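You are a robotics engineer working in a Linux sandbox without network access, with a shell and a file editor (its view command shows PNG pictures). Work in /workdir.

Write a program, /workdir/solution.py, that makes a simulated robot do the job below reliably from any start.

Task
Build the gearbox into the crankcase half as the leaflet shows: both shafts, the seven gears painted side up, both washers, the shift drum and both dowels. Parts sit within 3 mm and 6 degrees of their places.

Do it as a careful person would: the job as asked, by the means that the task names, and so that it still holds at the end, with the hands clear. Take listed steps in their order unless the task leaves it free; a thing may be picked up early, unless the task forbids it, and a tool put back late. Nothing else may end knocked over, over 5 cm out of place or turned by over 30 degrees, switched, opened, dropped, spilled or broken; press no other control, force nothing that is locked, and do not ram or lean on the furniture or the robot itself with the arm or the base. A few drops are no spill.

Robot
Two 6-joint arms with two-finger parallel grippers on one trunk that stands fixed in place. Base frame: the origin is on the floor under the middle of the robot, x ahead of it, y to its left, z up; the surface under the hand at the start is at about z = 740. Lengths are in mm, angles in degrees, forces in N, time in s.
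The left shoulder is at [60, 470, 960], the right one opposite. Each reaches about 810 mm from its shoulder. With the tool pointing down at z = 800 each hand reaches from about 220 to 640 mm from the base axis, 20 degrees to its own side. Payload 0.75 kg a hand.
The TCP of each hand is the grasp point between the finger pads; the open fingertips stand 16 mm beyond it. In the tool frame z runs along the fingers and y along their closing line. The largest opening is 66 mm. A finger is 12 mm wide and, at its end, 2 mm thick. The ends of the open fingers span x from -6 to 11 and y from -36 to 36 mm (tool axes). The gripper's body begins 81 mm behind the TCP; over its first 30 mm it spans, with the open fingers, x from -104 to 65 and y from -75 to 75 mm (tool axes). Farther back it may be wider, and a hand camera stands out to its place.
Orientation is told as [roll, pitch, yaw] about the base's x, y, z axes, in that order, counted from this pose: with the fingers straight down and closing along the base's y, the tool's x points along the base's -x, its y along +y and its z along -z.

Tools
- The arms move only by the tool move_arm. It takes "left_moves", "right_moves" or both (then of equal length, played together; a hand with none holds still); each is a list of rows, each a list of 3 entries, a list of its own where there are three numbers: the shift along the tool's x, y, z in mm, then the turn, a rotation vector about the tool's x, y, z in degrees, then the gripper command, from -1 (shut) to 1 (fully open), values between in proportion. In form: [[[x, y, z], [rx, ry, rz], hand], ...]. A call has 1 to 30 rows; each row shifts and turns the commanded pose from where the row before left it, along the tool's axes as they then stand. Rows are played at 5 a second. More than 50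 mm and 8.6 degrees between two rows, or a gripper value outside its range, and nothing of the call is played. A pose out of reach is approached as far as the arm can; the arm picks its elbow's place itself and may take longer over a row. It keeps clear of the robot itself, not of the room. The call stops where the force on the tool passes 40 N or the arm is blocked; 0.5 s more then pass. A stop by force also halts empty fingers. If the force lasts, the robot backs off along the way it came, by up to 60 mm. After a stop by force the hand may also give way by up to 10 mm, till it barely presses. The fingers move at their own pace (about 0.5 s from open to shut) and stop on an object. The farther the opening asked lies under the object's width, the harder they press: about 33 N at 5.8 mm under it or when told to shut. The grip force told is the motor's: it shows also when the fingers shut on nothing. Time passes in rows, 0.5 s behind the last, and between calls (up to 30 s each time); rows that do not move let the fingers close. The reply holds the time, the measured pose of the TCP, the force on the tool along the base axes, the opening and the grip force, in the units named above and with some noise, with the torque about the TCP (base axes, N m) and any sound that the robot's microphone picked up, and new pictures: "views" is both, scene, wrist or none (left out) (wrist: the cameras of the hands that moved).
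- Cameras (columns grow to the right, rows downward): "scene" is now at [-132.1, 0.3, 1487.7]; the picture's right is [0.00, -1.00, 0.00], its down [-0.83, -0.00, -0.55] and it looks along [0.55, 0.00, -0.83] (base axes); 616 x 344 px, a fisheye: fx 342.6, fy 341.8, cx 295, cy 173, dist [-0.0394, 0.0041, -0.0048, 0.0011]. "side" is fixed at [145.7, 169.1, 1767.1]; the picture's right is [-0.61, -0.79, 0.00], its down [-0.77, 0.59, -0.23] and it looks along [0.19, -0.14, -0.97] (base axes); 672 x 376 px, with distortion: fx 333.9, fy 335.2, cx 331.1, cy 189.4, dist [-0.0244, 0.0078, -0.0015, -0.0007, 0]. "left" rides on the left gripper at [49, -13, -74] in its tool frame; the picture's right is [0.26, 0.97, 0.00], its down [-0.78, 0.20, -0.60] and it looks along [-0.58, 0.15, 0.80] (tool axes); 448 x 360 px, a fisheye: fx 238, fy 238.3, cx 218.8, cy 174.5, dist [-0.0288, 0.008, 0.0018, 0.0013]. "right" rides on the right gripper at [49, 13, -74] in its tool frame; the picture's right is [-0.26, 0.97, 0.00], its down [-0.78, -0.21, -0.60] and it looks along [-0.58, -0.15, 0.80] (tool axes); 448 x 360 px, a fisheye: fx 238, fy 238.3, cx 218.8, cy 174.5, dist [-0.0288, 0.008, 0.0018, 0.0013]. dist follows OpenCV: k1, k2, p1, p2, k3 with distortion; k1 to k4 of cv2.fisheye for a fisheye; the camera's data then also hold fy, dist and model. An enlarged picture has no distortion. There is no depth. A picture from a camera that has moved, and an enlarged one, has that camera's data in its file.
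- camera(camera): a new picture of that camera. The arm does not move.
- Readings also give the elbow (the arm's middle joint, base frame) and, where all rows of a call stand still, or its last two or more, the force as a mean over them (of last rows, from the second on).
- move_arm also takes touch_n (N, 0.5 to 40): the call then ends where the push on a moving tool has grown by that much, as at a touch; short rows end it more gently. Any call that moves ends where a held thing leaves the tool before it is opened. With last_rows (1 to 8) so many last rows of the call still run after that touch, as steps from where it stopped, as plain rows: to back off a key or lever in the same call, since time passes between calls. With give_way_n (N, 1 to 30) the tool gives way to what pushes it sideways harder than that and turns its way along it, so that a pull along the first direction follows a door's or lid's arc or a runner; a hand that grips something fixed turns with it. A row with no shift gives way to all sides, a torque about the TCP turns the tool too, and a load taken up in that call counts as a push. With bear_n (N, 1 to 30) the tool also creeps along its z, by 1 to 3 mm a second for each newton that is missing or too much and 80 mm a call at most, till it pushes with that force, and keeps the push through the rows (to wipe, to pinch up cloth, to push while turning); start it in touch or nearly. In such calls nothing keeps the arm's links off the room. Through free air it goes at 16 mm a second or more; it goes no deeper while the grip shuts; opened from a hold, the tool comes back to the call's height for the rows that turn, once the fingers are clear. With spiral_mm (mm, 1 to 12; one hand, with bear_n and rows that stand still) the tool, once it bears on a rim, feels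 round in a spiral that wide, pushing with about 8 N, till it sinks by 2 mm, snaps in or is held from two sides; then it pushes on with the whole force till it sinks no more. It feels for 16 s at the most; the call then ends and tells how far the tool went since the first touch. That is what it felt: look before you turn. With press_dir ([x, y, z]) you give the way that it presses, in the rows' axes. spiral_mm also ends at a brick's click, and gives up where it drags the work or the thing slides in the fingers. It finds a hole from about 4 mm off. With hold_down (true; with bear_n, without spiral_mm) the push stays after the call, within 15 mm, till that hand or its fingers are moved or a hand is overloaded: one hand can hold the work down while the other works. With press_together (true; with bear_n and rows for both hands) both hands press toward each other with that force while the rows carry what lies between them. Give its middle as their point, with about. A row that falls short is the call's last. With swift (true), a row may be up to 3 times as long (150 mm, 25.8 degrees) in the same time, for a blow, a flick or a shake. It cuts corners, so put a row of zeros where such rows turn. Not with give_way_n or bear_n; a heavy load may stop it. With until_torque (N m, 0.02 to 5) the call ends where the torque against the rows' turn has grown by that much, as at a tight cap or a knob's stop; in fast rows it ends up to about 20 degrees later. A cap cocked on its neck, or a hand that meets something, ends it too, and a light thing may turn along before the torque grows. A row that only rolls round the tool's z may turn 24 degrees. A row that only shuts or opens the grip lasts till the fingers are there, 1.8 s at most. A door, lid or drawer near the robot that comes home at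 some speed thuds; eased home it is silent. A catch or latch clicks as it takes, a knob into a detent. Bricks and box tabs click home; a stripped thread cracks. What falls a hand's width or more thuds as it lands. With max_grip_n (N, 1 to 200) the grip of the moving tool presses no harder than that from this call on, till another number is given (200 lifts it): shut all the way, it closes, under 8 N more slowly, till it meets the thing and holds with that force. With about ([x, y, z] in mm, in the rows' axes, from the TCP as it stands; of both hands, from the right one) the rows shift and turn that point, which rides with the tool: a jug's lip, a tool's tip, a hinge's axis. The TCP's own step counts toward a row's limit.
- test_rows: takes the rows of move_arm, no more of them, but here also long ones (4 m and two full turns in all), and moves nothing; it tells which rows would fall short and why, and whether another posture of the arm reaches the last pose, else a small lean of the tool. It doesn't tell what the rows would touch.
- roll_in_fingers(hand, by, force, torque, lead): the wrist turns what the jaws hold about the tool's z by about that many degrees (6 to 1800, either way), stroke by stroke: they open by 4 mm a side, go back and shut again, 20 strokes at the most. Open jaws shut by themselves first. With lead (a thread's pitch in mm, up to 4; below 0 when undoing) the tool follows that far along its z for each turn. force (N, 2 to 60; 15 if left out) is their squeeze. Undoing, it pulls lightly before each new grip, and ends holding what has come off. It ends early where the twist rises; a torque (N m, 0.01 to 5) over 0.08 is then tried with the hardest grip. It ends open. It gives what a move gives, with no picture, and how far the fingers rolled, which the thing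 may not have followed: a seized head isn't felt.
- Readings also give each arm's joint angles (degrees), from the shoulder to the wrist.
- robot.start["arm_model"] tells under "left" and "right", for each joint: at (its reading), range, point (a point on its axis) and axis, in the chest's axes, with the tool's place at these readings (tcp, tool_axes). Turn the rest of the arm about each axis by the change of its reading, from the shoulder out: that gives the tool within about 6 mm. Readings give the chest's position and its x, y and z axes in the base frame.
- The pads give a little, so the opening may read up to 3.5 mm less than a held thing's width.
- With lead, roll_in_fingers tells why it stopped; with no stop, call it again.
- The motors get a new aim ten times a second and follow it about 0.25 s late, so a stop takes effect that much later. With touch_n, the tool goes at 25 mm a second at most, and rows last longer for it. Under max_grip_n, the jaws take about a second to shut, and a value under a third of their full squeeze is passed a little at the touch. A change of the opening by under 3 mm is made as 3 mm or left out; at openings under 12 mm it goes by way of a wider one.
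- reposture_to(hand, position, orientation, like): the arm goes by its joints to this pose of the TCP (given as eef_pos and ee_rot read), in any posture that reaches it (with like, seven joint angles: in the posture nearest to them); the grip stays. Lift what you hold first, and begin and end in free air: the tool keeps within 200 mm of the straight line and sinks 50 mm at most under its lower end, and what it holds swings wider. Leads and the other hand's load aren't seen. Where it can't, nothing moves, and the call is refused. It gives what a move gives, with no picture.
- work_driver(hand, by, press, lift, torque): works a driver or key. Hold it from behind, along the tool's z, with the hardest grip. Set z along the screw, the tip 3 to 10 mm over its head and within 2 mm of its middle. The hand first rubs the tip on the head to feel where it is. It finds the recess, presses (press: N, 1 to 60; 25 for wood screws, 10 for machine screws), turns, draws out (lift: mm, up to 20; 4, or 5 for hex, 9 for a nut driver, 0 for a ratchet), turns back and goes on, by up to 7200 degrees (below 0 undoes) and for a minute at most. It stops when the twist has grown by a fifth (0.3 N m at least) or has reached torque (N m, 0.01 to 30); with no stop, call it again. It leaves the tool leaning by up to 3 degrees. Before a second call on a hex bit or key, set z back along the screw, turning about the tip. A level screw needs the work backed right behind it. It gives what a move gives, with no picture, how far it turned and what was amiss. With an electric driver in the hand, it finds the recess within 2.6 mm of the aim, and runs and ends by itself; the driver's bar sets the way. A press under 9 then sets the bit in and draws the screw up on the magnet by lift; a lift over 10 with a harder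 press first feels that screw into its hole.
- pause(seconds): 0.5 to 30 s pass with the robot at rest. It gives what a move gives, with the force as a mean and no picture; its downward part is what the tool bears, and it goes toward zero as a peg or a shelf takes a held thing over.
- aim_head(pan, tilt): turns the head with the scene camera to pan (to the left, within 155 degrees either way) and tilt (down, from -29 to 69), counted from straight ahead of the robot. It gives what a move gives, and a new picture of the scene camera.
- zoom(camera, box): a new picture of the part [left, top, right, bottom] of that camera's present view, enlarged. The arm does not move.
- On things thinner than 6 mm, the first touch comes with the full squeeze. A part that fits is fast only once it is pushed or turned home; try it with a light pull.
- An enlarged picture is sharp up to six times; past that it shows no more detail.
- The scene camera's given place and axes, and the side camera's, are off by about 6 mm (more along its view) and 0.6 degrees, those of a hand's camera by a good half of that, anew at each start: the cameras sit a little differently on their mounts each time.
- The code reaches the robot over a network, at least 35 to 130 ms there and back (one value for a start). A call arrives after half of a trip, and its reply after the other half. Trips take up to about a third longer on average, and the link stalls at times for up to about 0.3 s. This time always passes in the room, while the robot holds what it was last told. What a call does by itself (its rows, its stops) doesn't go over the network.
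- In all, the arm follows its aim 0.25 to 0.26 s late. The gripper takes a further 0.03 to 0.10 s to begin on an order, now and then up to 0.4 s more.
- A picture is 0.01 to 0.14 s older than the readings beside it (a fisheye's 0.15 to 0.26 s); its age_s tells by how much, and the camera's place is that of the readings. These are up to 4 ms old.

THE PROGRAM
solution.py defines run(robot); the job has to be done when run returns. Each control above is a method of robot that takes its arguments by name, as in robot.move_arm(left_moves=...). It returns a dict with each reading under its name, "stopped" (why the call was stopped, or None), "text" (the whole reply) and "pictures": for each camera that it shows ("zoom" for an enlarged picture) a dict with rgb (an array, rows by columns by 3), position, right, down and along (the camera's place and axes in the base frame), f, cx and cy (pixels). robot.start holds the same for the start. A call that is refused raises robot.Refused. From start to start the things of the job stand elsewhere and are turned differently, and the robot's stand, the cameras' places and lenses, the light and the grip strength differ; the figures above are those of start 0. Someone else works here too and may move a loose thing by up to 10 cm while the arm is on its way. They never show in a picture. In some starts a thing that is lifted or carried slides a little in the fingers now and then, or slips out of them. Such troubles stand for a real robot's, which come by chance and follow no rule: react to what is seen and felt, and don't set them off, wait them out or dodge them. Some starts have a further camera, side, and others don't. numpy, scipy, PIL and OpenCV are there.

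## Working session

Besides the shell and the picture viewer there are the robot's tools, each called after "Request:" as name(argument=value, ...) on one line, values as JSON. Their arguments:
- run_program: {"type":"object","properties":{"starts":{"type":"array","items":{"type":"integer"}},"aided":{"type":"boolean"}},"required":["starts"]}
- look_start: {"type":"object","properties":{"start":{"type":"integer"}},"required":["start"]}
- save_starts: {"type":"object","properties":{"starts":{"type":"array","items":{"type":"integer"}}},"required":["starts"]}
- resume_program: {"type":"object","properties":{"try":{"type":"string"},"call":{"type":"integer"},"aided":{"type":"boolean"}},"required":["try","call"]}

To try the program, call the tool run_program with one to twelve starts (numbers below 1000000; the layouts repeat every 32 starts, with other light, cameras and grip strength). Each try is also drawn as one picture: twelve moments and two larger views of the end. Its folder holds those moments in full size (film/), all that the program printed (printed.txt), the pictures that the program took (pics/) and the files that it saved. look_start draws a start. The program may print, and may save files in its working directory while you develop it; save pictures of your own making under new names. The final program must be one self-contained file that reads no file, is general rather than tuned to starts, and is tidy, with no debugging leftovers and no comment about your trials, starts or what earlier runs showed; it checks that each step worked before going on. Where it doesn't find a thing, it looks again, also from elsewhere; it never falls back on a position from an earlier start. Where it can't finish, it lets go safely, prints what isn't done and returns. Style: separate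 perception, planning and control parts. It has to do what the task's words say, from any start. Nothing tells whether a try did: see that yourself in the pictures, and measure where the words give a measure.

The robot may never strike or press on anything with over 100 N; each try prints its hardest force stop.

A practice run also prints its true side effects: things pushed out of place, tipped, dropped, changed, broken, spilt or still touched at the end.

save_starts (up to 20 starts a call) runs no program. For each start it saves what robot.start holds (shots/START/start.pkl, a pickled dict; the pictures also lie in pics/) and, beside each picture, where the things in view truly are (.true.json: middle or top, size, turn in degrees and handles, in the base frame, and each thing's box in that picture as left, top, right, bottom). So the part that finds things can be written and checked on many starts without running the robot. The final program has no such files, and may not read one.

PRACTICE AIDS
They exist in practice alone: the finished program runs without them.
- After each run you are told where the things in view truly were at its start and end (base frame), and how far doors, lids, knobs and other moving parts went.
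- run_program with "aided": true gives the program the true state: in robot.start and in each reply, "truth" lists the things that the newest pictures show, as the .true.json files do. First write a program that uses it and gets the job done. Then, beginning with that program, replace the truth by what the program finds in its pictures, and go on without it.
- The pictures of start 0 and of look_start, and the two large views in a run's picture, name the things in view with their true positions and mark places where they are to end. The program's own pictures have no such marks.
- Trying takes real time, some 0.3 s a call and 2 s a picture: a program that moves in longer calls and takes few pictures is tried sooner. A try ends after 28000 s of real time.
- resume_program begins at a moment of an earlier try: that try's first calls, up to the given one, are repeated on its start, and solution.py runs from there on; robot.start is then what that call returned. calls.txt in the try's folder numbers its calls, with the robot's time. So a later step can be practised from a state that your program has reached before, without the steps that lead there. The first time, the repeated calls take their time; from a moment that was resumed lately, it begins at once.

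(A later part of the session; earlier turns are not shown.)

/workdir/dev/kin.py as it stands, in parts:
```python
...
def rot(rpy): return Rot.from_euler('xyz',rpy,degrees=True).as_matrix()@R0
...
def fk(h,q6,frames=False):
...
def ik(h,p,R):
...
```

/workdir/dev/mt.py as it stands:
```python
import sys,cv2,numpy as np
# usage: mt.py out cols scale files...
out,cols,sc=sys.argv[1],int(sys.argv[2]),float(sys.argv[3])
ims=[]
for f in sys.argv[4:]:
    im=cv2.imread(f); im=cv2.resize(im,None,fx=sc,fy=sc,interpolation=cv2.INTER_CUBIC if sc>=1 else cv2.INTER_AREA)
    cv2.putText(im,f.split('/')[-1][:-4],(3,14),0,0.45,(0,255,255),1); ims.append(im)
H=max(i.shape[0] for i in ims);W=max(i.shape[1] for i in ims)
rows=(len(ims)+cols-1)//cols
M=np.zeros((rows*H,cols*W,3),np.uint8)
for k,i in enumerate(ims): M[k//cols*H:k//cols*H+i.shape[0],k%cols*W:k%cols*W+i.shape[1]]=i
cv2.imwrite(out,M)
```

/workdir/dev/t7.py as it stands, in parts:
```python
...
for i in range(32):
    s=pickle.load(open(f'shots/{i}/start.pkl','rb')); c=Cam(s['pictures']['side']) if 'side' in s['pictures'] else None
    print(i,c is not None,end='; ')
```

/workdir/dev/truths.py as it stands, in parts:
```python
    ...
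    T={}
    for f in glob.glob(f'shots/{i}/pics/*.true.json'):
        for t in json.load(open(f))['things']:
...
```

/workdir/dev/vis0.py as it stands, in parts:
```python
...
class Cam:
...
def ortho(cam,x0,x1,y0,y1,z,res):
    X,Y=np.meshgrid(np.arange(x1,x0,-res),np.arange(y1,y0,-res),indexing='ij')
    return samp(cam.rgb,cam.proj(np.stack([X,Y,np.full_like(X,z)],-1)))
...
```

```bash
cd /workdir; ls start0/pics runs/006_start0 runs/006_start0/pics runs/005_start0/pics | head -150; cat shots/0/pics/000_scene.true.json | head -c 3000
```

```text
runs/005_start0/pics:
000_left.json
000_left.png
000_right.json
000_right.png
000_scene.json
000_scene.png
000_side.json
000_side.png
003_scene.json
003_scene.png
004_zoom.json
004_zoom.png
005_zoom.json
005_zoom.png
009_right.json
009_right.png
010_zoom.json
010_zoom.png
011_zoom.json
011_zoom.png
012_zoom.json
012_zoom.png
013_zoom.json
013_zoom.png
018_right.json
018_right.png
019_zoom.json
019_zoom.png
020_zoom.json
020_zoom.png
021_zoom.json
021_zoom.png
022_zoom.json
022_zoom.png
026_right.json
026_right.png
027_zoom.json
027_zoom.png
028_zoom.json
028_zoom.png
029_zoom.json
029_zoom.png
030_zoom.json
030_zoom.png
034_right.json
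034_right.png
035_zoom.json
035_zoom.png
036_zoom.json
036_zoom.png
037_zoom.json
037_zoom.png
038_zoom.json
038_zoom.png
042_right.json
042_right.png
043_zoom.json
043_zoom.png
044_zoom.json
044_zoom.png
045_zoom.json
045_zoom.png
046_zoom.json
046_zoom.png
049_right.json
049_right.png
053_right.json
053_right.png
057_right.json
057_right.png
060_right.json
060_right.png
064_right.json
064_right.png
068_right.json
068_right.png
071_right.json
071_right.png
075_right.json
075_right.png
079_right.json
079_right.png
083_right.json
083_right.png
086_right.json
086_right.png
090_right.json
090_right.png
093_right.json
093_right.png
097_right.json
097_right.png
101_right.json
101_right.png
105_right.json
105_right.png
109_right.json
109_right.png
114_left.json
114_left.png
115_zoom.json
115_zoom.png
116_zoom.json
116_zoom.png
117_zoom.json
117_zoom.png
118_zoom.json
118_zoom.png
121_left.json
121_left.png
122_zoom.json
122_zoom.png
123_zoom.json
123_zoom.png
124_zoom.json
124_zoom.png
125_zoom.json
125_zoom.png
129_left.json
129_left.png
130_zoom.json
130_zoom.png
131_zoom.json
131_zoom.png
132_zoom.json
132_zoom.png
133_zoom.json
133_zoom.png
136_left.json
136_left.png
137_zoom.json
137_zoom.png
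138_zoom.json
138_zoom.png
139_zoom.json
139_zoom.png
140_zoom.json
140_zoom.png
144_left.json
144_left.png
145_zoom.json
145_zoom.png
146_zoom.json
146_zoom.png
147_zoom.json
147_zoom.png
148_zoom.json
148_zoom.png
151_left.json
{"time_s": 0.0, "things": [{"name": "main shaft", "centre": [500.0, -205.0, 803.0], "size": [21.0, 21.0, 118.0], "yaw": 90.0, "tilt": 0, "foot_top_z": [744.0, 862.0], "box": [362, 108, 376, 137]}, {"name": "countershaft", "centre": [450.0, -255.0, 795.0], "size": [25.0, 25.0, 102.0], "yaw": 90.0, "tilt": 0, "foot_top_z": [744.0, 846.0], "box": [381, 126, 396, 152]}, {"name": "red marked gear", "centre": [456.0, 224.0, 748.0], "size": [56.0, 56.0, 15.0], "yaw": 156.0, "tilt": 0, "foot_top_z": [740.0, 755.0], "box": [207, 138, 229, 157]}, {"name": "yellow marked gear", "centre": [637.0, 203.0, 748.0], "size": [49.0, 49.0, 15.0], "yaw": -73.0, "tilt": 0, "foot_top_z": [740.0, 755.0], "box": [224, 96, 237, 111]}, {"name": "green marked gear", "centre": [419.0, 149.0, 748.0], "size": [42.0, 42.0, 15.0], "yaw": -180.0, "tilt": 0, "foot_top_z": [740.0, 755.0], "box": [234, 150, 249, 165]}, {"name": "blue marked gear", "centre": [269.0, -80.0, 748.0], "size": [36.0, 36.0, 15.0], "yaw": -63.0, "tilt": 0, "foot_top_z": [740.0, 755.0], "box": [319, 199, 336, 215]}, {"name": "white marked gear", "centre": [239.0, 162.0, 748.0], "size": [27.0, 27.0, 15.0], "yaw": 0.0, "tilt": 0, "foot_top_z": [740.0, 755.0], "box": [225, 210, 236, 222]}, {"name": "orange marked gear", "centre": [247.0, 27.0, 748.0], "size": [34.0, 34.0, 15.0], "yaw": -61.0, "tilt": 0, "foot_top_z": [740.0, 755.0], "box": [277, 206, 292, 222]}, {"name": "purple marked gear", "centre": [302.0, 195.0, 748.0], "size": [41.0, 41.0, 15.0], "yaw": 158.0, "tilt": 0, "foot_top_z": [740.0, 755.0], "box":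 [211, 186, 229, 203]}, {"name": "thrust washer", "centre": [282.0, -200.0, 748.0], "size": [28.0, 27.0, 2.0], "yaw": 90.0, "tilt": 0, "foot_top_z": [747.0, 749.0]}, {"name": "case dowel", "centre": [282.0, -336.0, 750.0], "size": [10.0, 10.0, 20.0], "yaw": 117.0, "tilt": 0, "foot_top_z": [740.0, 760.0]}, {"name": "thrust washer", "centre": [264.0, -293.0, 741.0], "size": [28.0, 27.0, 2.0], "yaw": 56.0, "tilt": 0, "foot_top_z": [740.0, 742.0]}, {"name": "case dowel", "centre": [366.0, -306.0, 750.0], "size": [10.0, 10.0, 20.0], "yaw": 103.0, "tilt": 0, "foot_top_z": [740.0, 760.0]}, {"name": "shift drum", "centre": [232.0, -195.0, 785.0], "size": [35.0, 35.0, 91.0], "yaw": 158.0, "tilt": 0, "foot_top_z": [740.0, 831.0], "box": [367, 200, 387, 224]}, {"name": "yellow bullet plug", "centre": [324.0, -386.0, 746.0], "size": [12.0, 12.0, 40.0], "yaw": 0.0, "tilt": 90, "foot_top_z": [738.0, 753.0]}, {"name": "red bullet plug", "centre": [252.0, -386.0, 746.0], "size": [12.0, 12.0, 40.0], "yaw": 0.0, "tilt": 90, "foot_top_z": [738.0, 753.0], "box": [435, 208, 450, 214]}]}
```

View /workdir/start0/pics/000_scene.png

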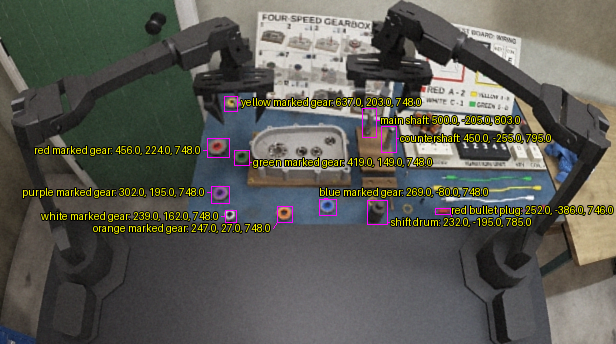

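```bash
cd /workdir; ls runs/006_start0/pics | grep png | tr '\n' ' '; ls runs/003_start0/pics runs/004_start0/pics | grep png | tr '\n' ' '; python3 dev/mt.py view/a.png 4 1 runs/005_start0/pics/009_right.png runs/005_start0/pics/01[0-3]_zoom.png runs/005_start0/pics/018_right.png runs/005_start0/pics/00[45]_zoom.png
```

```text
000_left.png 000_right.png 000_scene.png 000_side.png 003_scene.png 164_right.png 165_zoom.png 167_right.png 168_zoom.png 171_right.png 172_zoom.png 174_right.png 175_zoom.png 177_right.png 178_zoom.png 182_zoom.png 183_zoom.png 000_left.png 000_right.png 000_scene.png 000_side.png 003_scene.png 004_zoom.png 005_zoom.png 006_zoom.png 007_zoom.png 008_zoom.png 009_zoom.png 010_zoom.png 011_right.png 012_right.png 013_zoom.png 014_zoom.png 015_zoom.png 016_zoom.png 017_zoom.png 000_left.png 000_right.png 000_scene.png 000_side.png 003_scene.png 004_zoom.png 005_zoom.png 006_zoom.png 007_zoom.png 012_right.png 013_zoom.png 014_zoom.png 015_zoom.png 016_zoom.png 019_right.png 020_zoom.png 021_zoom.png 022_zoom.png 023_zoom.png 027_right.png 028_zoom.png 029_zoom.png 030_zoom.png 031_zoom.png 035_right.png 036_zoom.png 037_zoom.png 038_zoom.png 039_zoom.png 043_right.png 044_zoom.png 045_zoom.png 046_zoom.png 047_zoom.png 051_right.png 052_zoom.png 053_zoom.png 054_zoom.png 055_zoom.png 059_right.png 060_zoom.png 062_right.png 063_zoom.png 065_right.png 066_zoom.png 069_right.png 070_zoom.png 072_right.png 073_zoom.png 074_zoom.png 076_zoom.png 079_zoom.png 
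```

View /workdir/view/a.png

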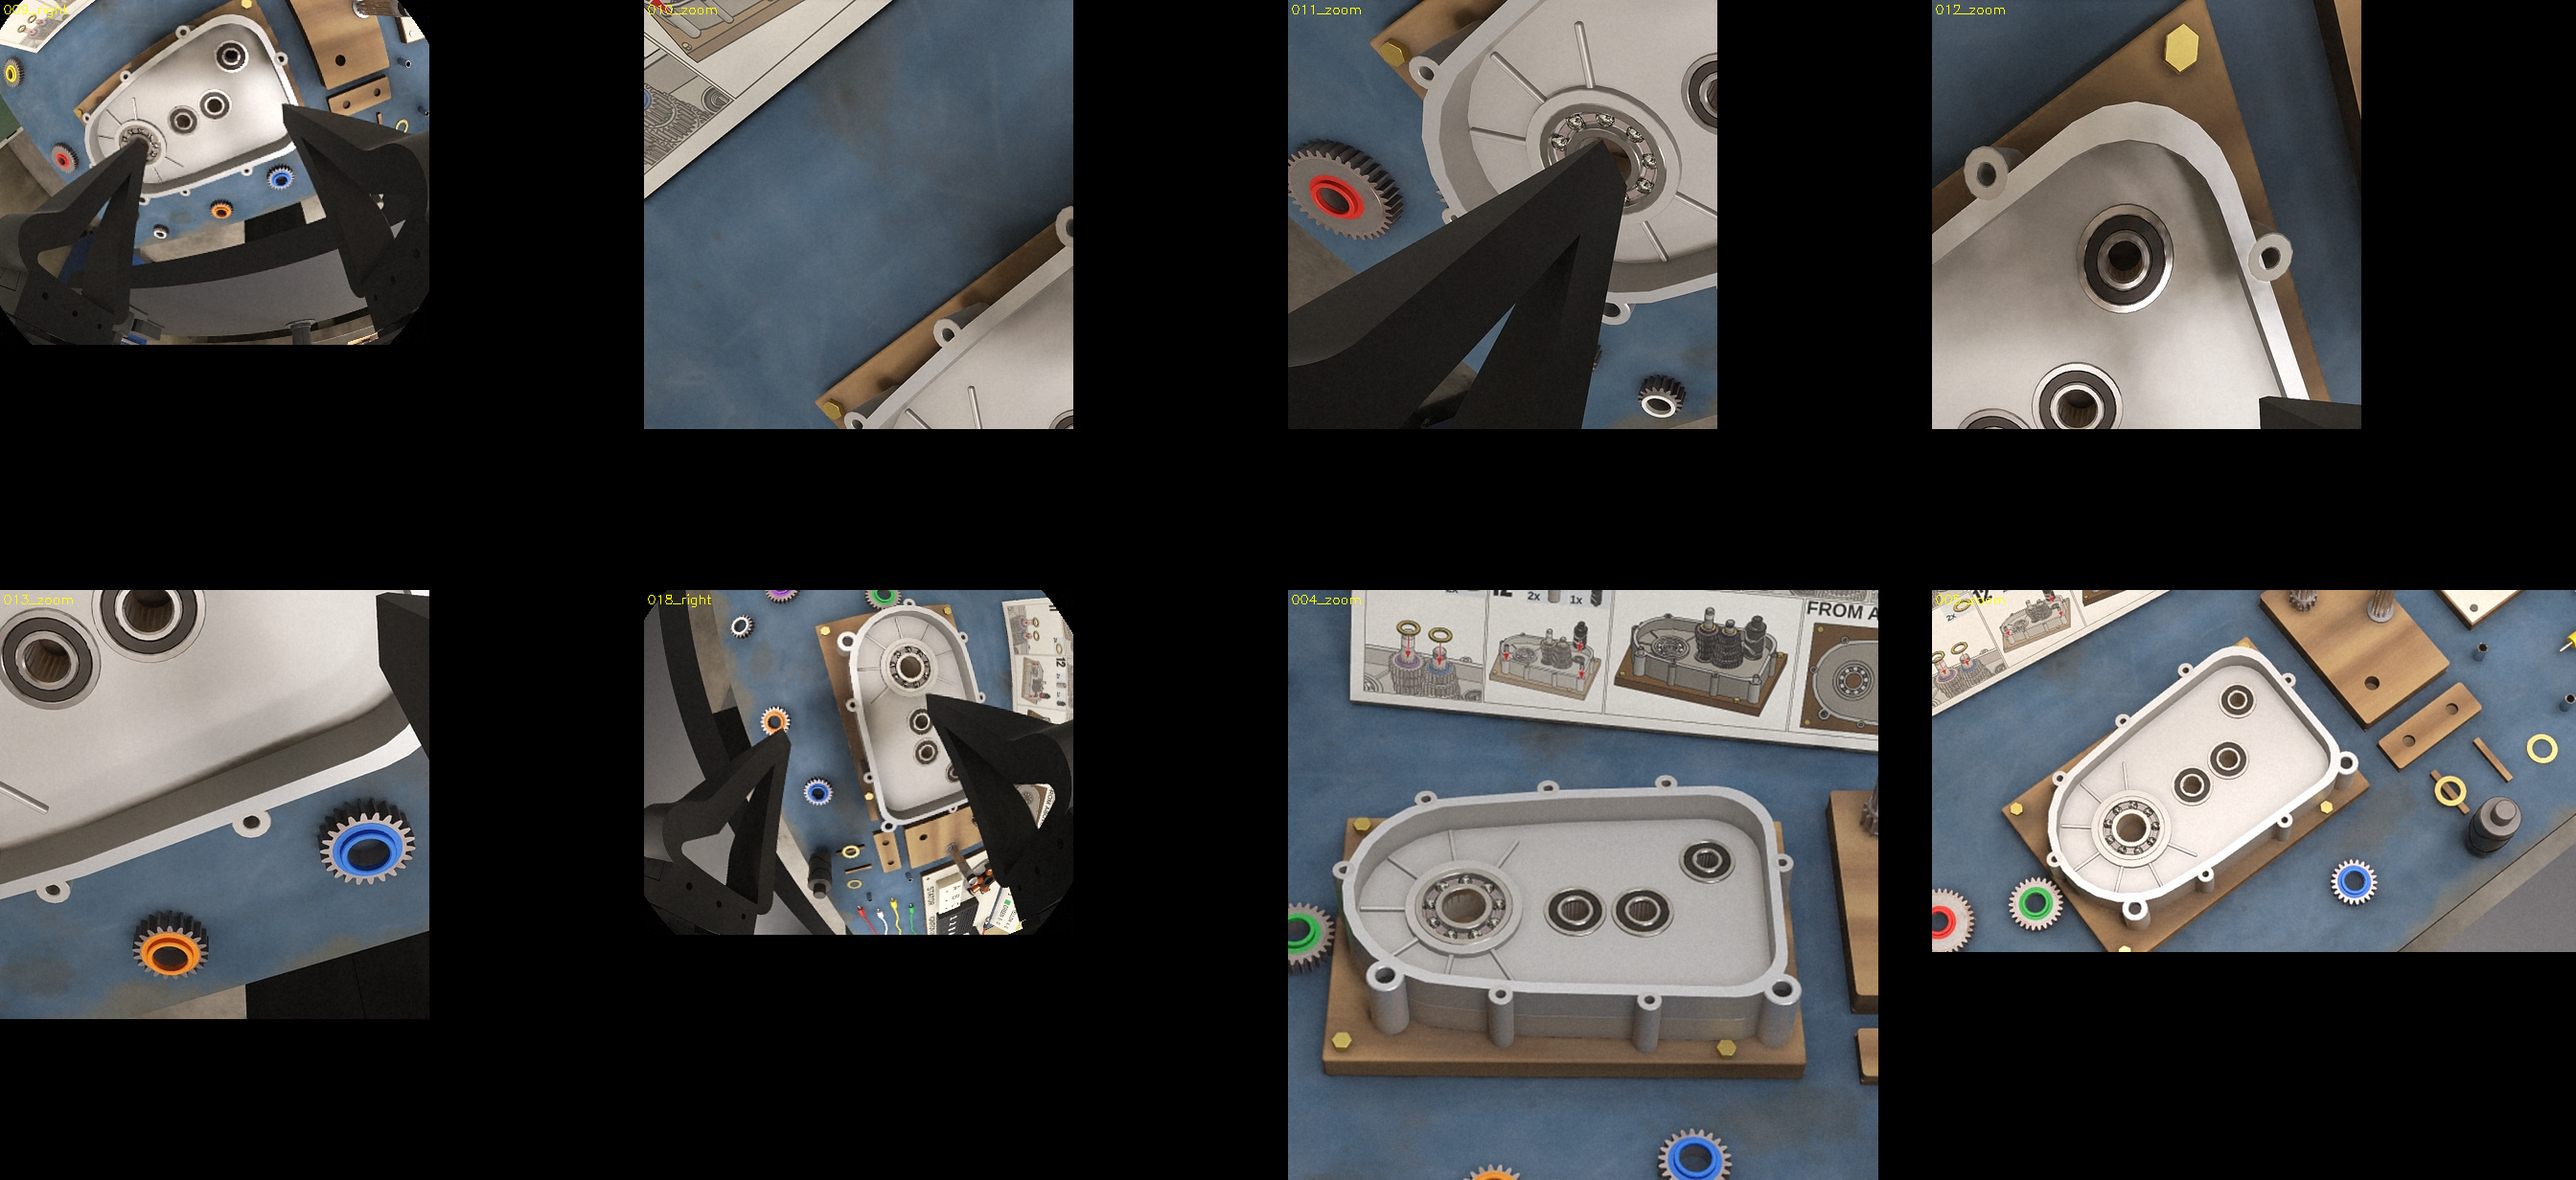

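```bash
cd /workdir; python3 dev/mt.py view/a.png 4 1 runs/006_start0/pics/{164_right,165_zoom,168_zoom,172_zoom,175_zoom,178_zoom,177_right,182_zoom}.png; python3 dev/mt.py view/b.png 5 0.8 runs/004_start0/pics/0{36,37,38,39,44,45,46,47,52,53,54,55,60,63,66,70,73,74,76,79}_zoom.png
```

```text
(no output)
```

View /workdir/view/a.png

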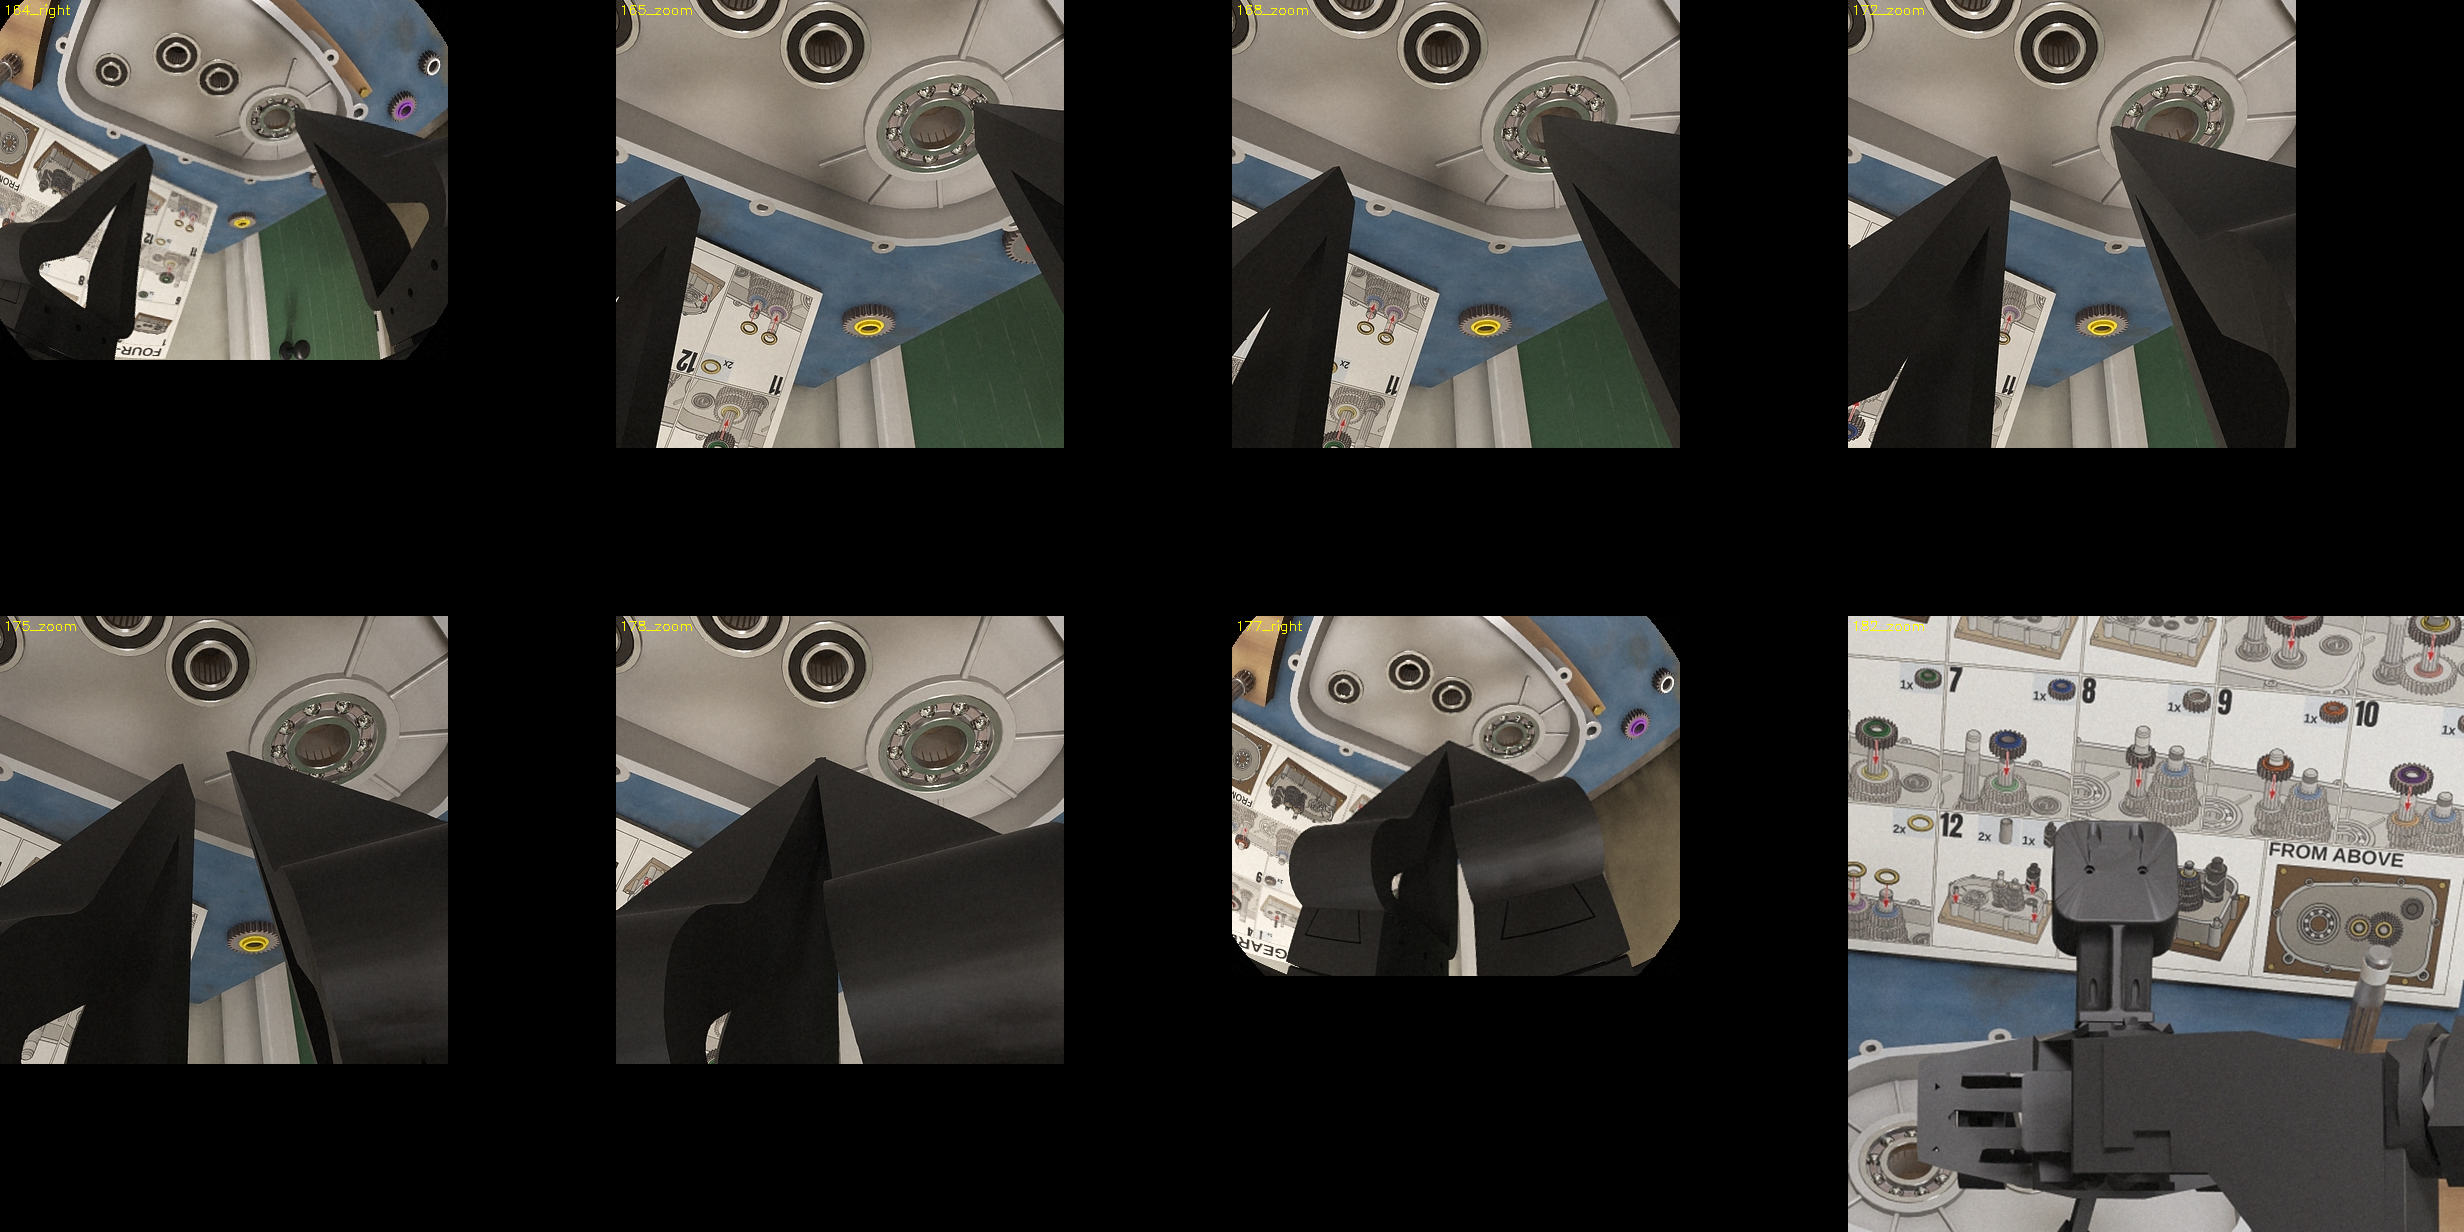

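View /workdir/view/b.png

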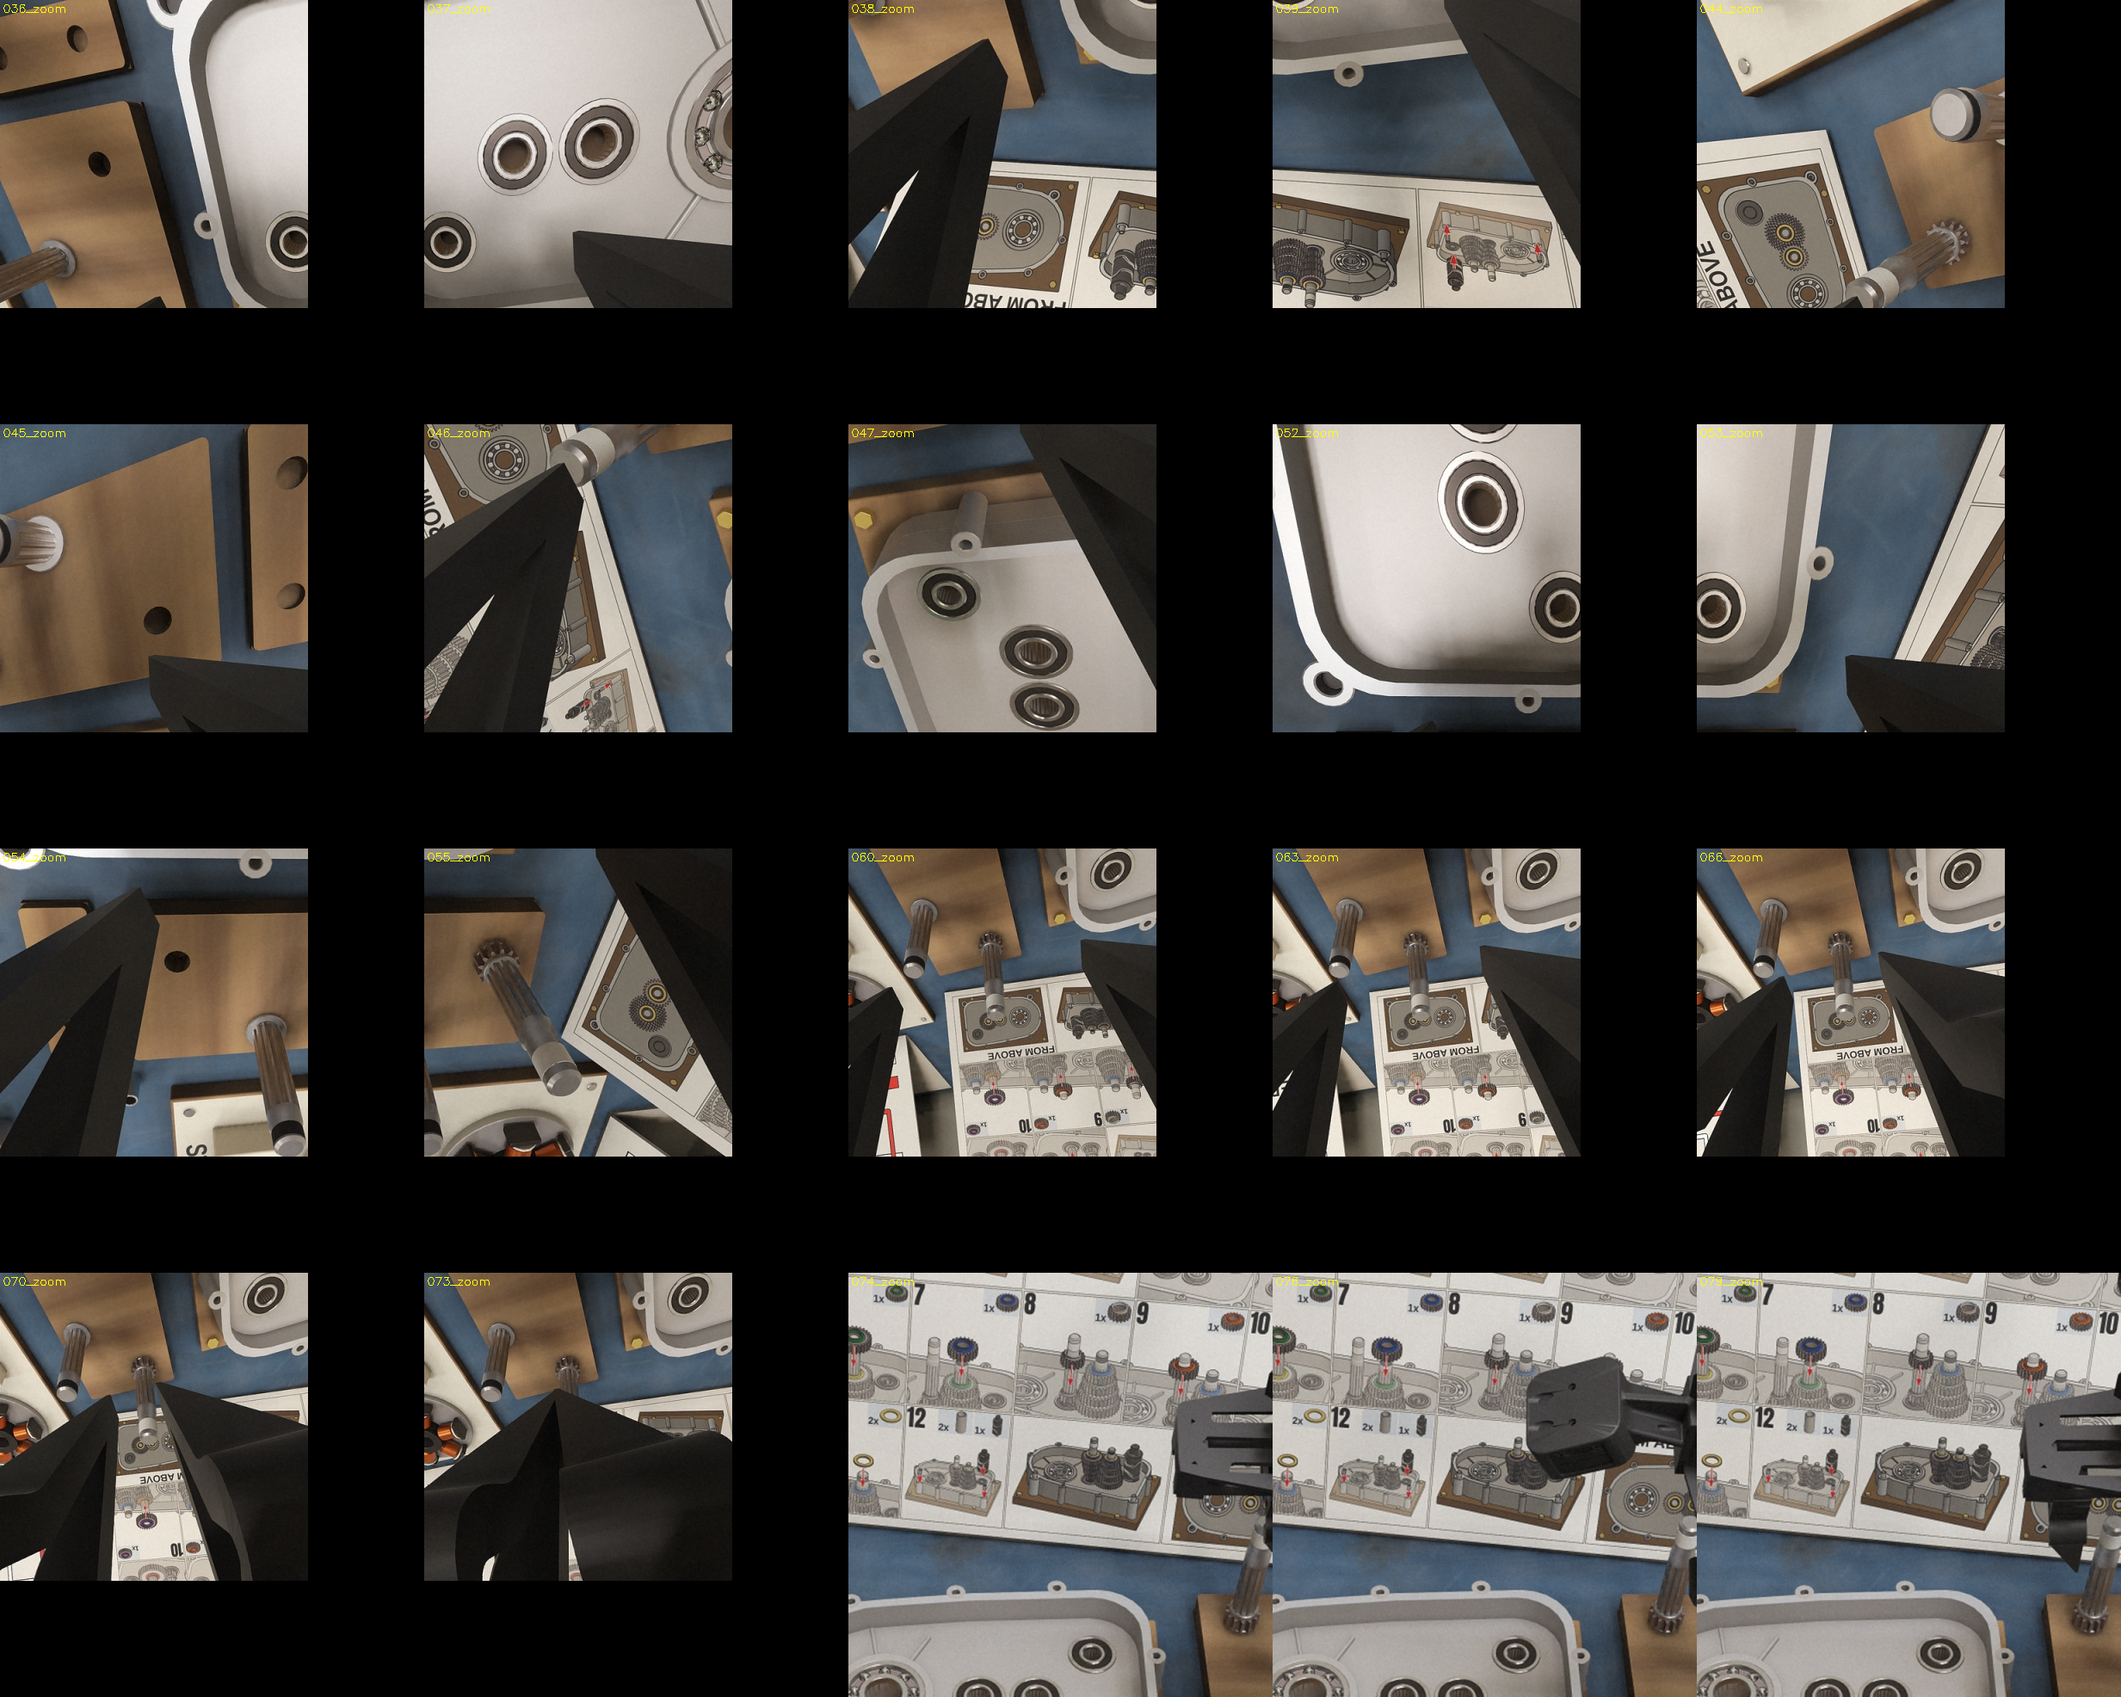

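```bash
cd /workdir; cat > dev/t8.py <<'E'
import sys; sys.path.insert(0,'dev')
from kin import *
import pickle
np.set_printoptions(linewidth=200,suppress=True,precision=3)
for f in ('005_start0','005_start32','006_start0'):
    L=pickle.load(open(f'runs/{f}/log.pkl','rb'))
    for h in ('right','left'):
        rows=[]
        prev=None
        for i,(n,k,r) in enumerate(L[:-1]):
            if n not in('move_arm','pause') : continue
            if n=='move_arm' and h+'_moves' not in k: continue
            if 'out of reach' in r['text'] or r['stopped']: continue
            cmd=L[i+1][2]['cmd'][h]
            qc=ik(h,*cmd); p=np.array(r[h+'_eef_pos']); R=rot(r[h+'_ee_rot']); q=ik(h,p,R)
            if qc is None or q is None or np.abs(qc-q).max()>4: continue
            _,_,ax,pt=fk(h,q,True)
            F=np.r_[r[h+'_wrist_force'],r[h+'_torque']]
            Jt=np.array([np.r_[np.cross(ax[j],p-pt[j])/1000,ax[j]] for j in range(6)])
            E,W=pt[2],pt[4]; S=pt[0]
            ms=[((S+E)/2,0.8,2),((E+W)/2,0.9,4),(W+R[:,2]*70,0.5,5),(W+R[:,2]*100-R[:,0]*15,0.5,6)]
            tau=np.array([sum(ax[j]@np.cross(cp-pt[j],[0,0,-9.81*m])/1000 for cp,m,kk in ms if j<kk) for j in range(6)])
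            dq=q-prev if prev is not None else q*0
            prev=q
            rows.append(np.r_[qc-q,Jt@F,tau,dq])
        A=np.array(rows)
        if len(A)<10: continue
        print(f,h,len(A))
        for j in range(6):
            e,t,g,d=A[:,j],A[:,6+j],A[:,12+j],A[:,18+j]
            M=np.c_[np.radians(e),g,np.ones(len(e))]; c=np.linalg.lstsq(M,t,rcond=None)[0]
            m=np.abs(d)>1
            M2=np.c_[np.sign(d),np.sign(d)*np.abs(g),g,np.ones(len(e))][m]; c2=np.linalg.lstsq(M2,e[m],rcond=None)[0]
            print('  j',j,'tau~[e,g,1]',c,'res',round((t-M@c).std(),3),'| lead~[s,s|g|,g,1]',c2,'res',round((e[m]-M2@c2).std(),3),m.sum(),'g',round(g.mean(),2),round(g.std(),2))
E
python3 dev/t8.py
```

```text
Traceback (most recent call last):
  File "/workdir/dev/t8.py", line 14, in <module>
    cmd=L[i+1][2]['cmd'][h]
        ~~~~~~~~~^^^^^^^
KeyError: 'cmd'
```

```bash
cd /workdir; python3 - <<'E'
import re
s=open('dev/t8.py').read()
s=s.replace("        prev=None\n","        prev=None; cp_,cR=np.array(L[0][2][h+'_eef_pos']),rot(L[0][2][h+'_ee_rot'])\n")
s=s.replace("            if 'out of reach' in r['text'] or r['stopped']: continue\n            cmd=L[i+1][2]['cmd'][h]\n","""            if 'out of reach' in r['text'] or r['stopped']: break
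            for row in k.get(h+'_moves',[]):
                cp_=cp_+cR@np.array(row[0]); cR=cR@Rot.from_rotvec(np.radians(row[1])).as_matrix()
            cmd=(cp_,cR)
""")
open('dev/t8.py','w').write(s)
E
python3 dev/t8.py; python3 - <<'E'
import pickle
L=pickle.load(open('/workdir/runs/006_start0/log.pkl','rb'))
print(L[5][2]['text']); print(L[5][2].keys())
E
```

```text
005_start0 right 69
  j 0 tau~[e,g,1] [ 3.472  0.    -0.065] res 0.339 | lead~[s,s|g|,g,1] [0.142 0.    0.    0.041] res 0.118 20 g 0.0 0.0
  j 1 tau~[e,g,1] [27.694  0.187 -0.563] res 0.725 | lead~[s,s|g|,g,1] [ 0.341  0.089 -0.136  0.487] res 0.127 21 g 6.31 3.31
  j 2 tau~[e,g,1] [-200.334   -0.306    1.206] res 2.2 | lead~[s,s|g|,g,1] [-2.679  0.706 -0.497  2.276] res 0.202 23 g 4.28 0.13
  j 3 tau~[e,g,1] [-1.593 -0.348 -0.009] res 0.108 | lead~[s,s|g|,g,1] [ 0.251 -1.39   0.165  0.117] res 0.374 21 g -0.0 0.08
  j 4 tau~[e,g,1] [17.955 -4.994  0.809] res 1.718 | lead~[s,s|g|,g,1] [ 0.021  0.821 -0.463  0.057] res 0.238 21 g 0.19 0.16
  j 5 tau~[e,g,1] [-0.987 -0.346  0.001] res 0.035 | lead~[s,s|g|,g,1] [  0.429 -10.2    -1.312  -0.084] res 0.293 24 g -0.0 0.02
005_start0 left 67
  j 0 tau~[e,g,1] [-14.308   0.      0.092] res 0.375 | lead~[s,s|g|,g,1] [ 0.153  0.     0.    -0.072] res 0.082 21 g 0.0 0.0
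  j 1 tau~[e,g,1] [ 8.809  0.086 -0.116] res 0.77 | lead~[s,s|g|,g,1] [ 0.732  0.065 -0.167  0.988] res 0.155 19 g 6.21 3.15
  j 2 tau~[e,g,1] [-281.226    3.701  -16.466] res 1.133 | lead~[s,s|g|,g,1] [ 0.587 -0.008  0.147 -0.773] res 0.228 21 g 4.33 0.15
  j 3 tau~[e,g,1] [-3.083  0.062 -0.009] res 0.132 | lead~[s,s|g|,g,1] [ 0.164 -0.449 -0.349  0.112] res 0.274 19 g -0.01 0.11
  j 4 tau~[e,g,1] [56.363  3.216 -0.621] res 1.7 | lead~[s,s|g|,g,1] [ 0.301 -0.074 -0.836  0.187] res 0.218 22 g 0.21 0.14
  j 5 tau~[e,g,1] [ 0.246 -0.356  0.01 ] res 0.04 | lead~[s,s|g|,g,1] [ 0.077  8.446  2.54  -0.164] res 0.233 22 g 0.0 0.02
005_start32 right 69
  j 0 tau~[e,g,1] [-18.674   0.      0.056] res 0.264 | lead~[s,s|g|,g,1] [0.147 0.    0.    0.017] res 0.107 20 g 0.0 0.0
  j 1 tau~[e,g,1] [18.436  0.144 -0.412] res 0.726 | lead~[s,s|g|,g,1] [ 0.299  0.098 -0.127  0.447] res 0.224 21 g 6.31 3.31
  j 2 tau~[e,g,1] [-140.56    -0.053   -0.378] res 2.012 | lead~[s,s|g|,g,1] [ 6.57  -1.428  0.67  -2.944] res 0.366 23 g 4.28 0.13
  j 3 tau~[e,g,1] [ 0.218 -0.425  0.001] res 0.105 | lead~[s,s|g|,g,1] [0.216 0.141 1.227 0.295] res 0.399 21 g 0.0 0.08
  j 4 tau~[e,g,1] [-0.292 -5.784  0.924] res 1.572 | lead~[s,s|g|,g,1] [ 0.042  0.326 -0.954  0.207] res 0.272 22 g 0.19 0.16
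  j 5 tau~[e,g,1] [-0.977 -0.548  0.002] res 0.033 | lead~[s,s|g|,g,1] [ 0.375 -0.17  -7.466 -0.194] res 0.377 24 g -0.0 0.02
005_start32 left 67
  j 0 tau~[e,g,1] [-18.649   0.      0.055] res 0.32 | lead~[s,s|g|,g,1] [ 0.157  0.     0.    -0.063] res 0.099 21 g 0.0 0.0
  j 1 tau~[e,g,1] [-1.462  0.058 -0.026] res 0.74 | lead~[s,s|g|,g,1] [ 0.789  0.064 -0.23   1.542] res 0.171 19 g 6.21 3.15
  j 2 tau~[e,g,1] [-235.063    2.802  -13.149] res 1.478 | lead~[s,s|g|,g,1] [-2.349  0.608 -0.985  4.169] res 0.289 21 g 4.33 0.15
  j 3 tau~[e,g,1] [-5.585  0.153 -0.027] res 0.117 | lead~[s,s|g|,g,1] [0.009 1.335 0.908 0.076] res 0.196 19 g -0.01 0.11
  j 4 tau~[e,g,1] [-21.532   1.753  -0.439] res 1.631 | lead~[s,s|g|,g,1] [ 0.278  0.065 -0.143  0.125] res 0.208 22 g 0.22 0.14
  j 5 tau~[e,g,1] [ 0.524 -0.276  0.003] res 0.042 | lead~[s,s|g|,g,1] [ 0.426 -9.034  3.797 -0.025] res 0.232 22 g 0.0 0.02Traceback (most recent call last):
  File "/workdir/dev/t8.py", line 6, in <module>
    L=pickle.load(open(f'runs/{f}/log.pkl','rb'))
                  ~~~~^^^^^^^^^^^^^^^^^^^^^^^^^^
FileNotFoundError: [Errno 2] No such file or directory: 'runs/006_start0/log.pkl'
Traceback (most recent call last):
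  File "<stdin>", line 2, in <module>
FileNotFoundError: [Errno 2] No such file or directory: '/workdir/runs/006_start0/log.pkl'
```

```bash
cd /workdir; cat > dev/t9.py <<'E'
import sys; sys.path.insert(0,'dev')
from vis0 import *
import json,glob
ims=[]
for i in range(32):
    s=pickle.load(open(f'shots/{i}/start.pkl','rb'))
    T={}
    for f in glob.glob(f'shots/{i}/pics/*.true.json'):
        for t in json.load(open(f))['things']: T[t['name']]=t['centre']
    o=np.array(T['main shaft'][:2])+[-85,189]
    c=Cam(s['pictures']['side'])
    im=ortho(c,o[0]-260,o[0]+340,o[1]-560,o[1]+420,740,2.0)[:,:,::-1].copy()
    cv2.putText(im,str(i),(3,16),0,0.6,(0,255,255),2); cv2.drawMarker(im,(210,170),(0,0,255),0,8)
    ims.append(im)
for k in range(2):
    cv2.imwrite(f'view/o{k}.png',np.vstack([np.hstack(ims[16*k+4*r:16*k+4*r+4]) for r in range(4)]))
E
python3 dev/t9.py
```

```text
(no output)
```

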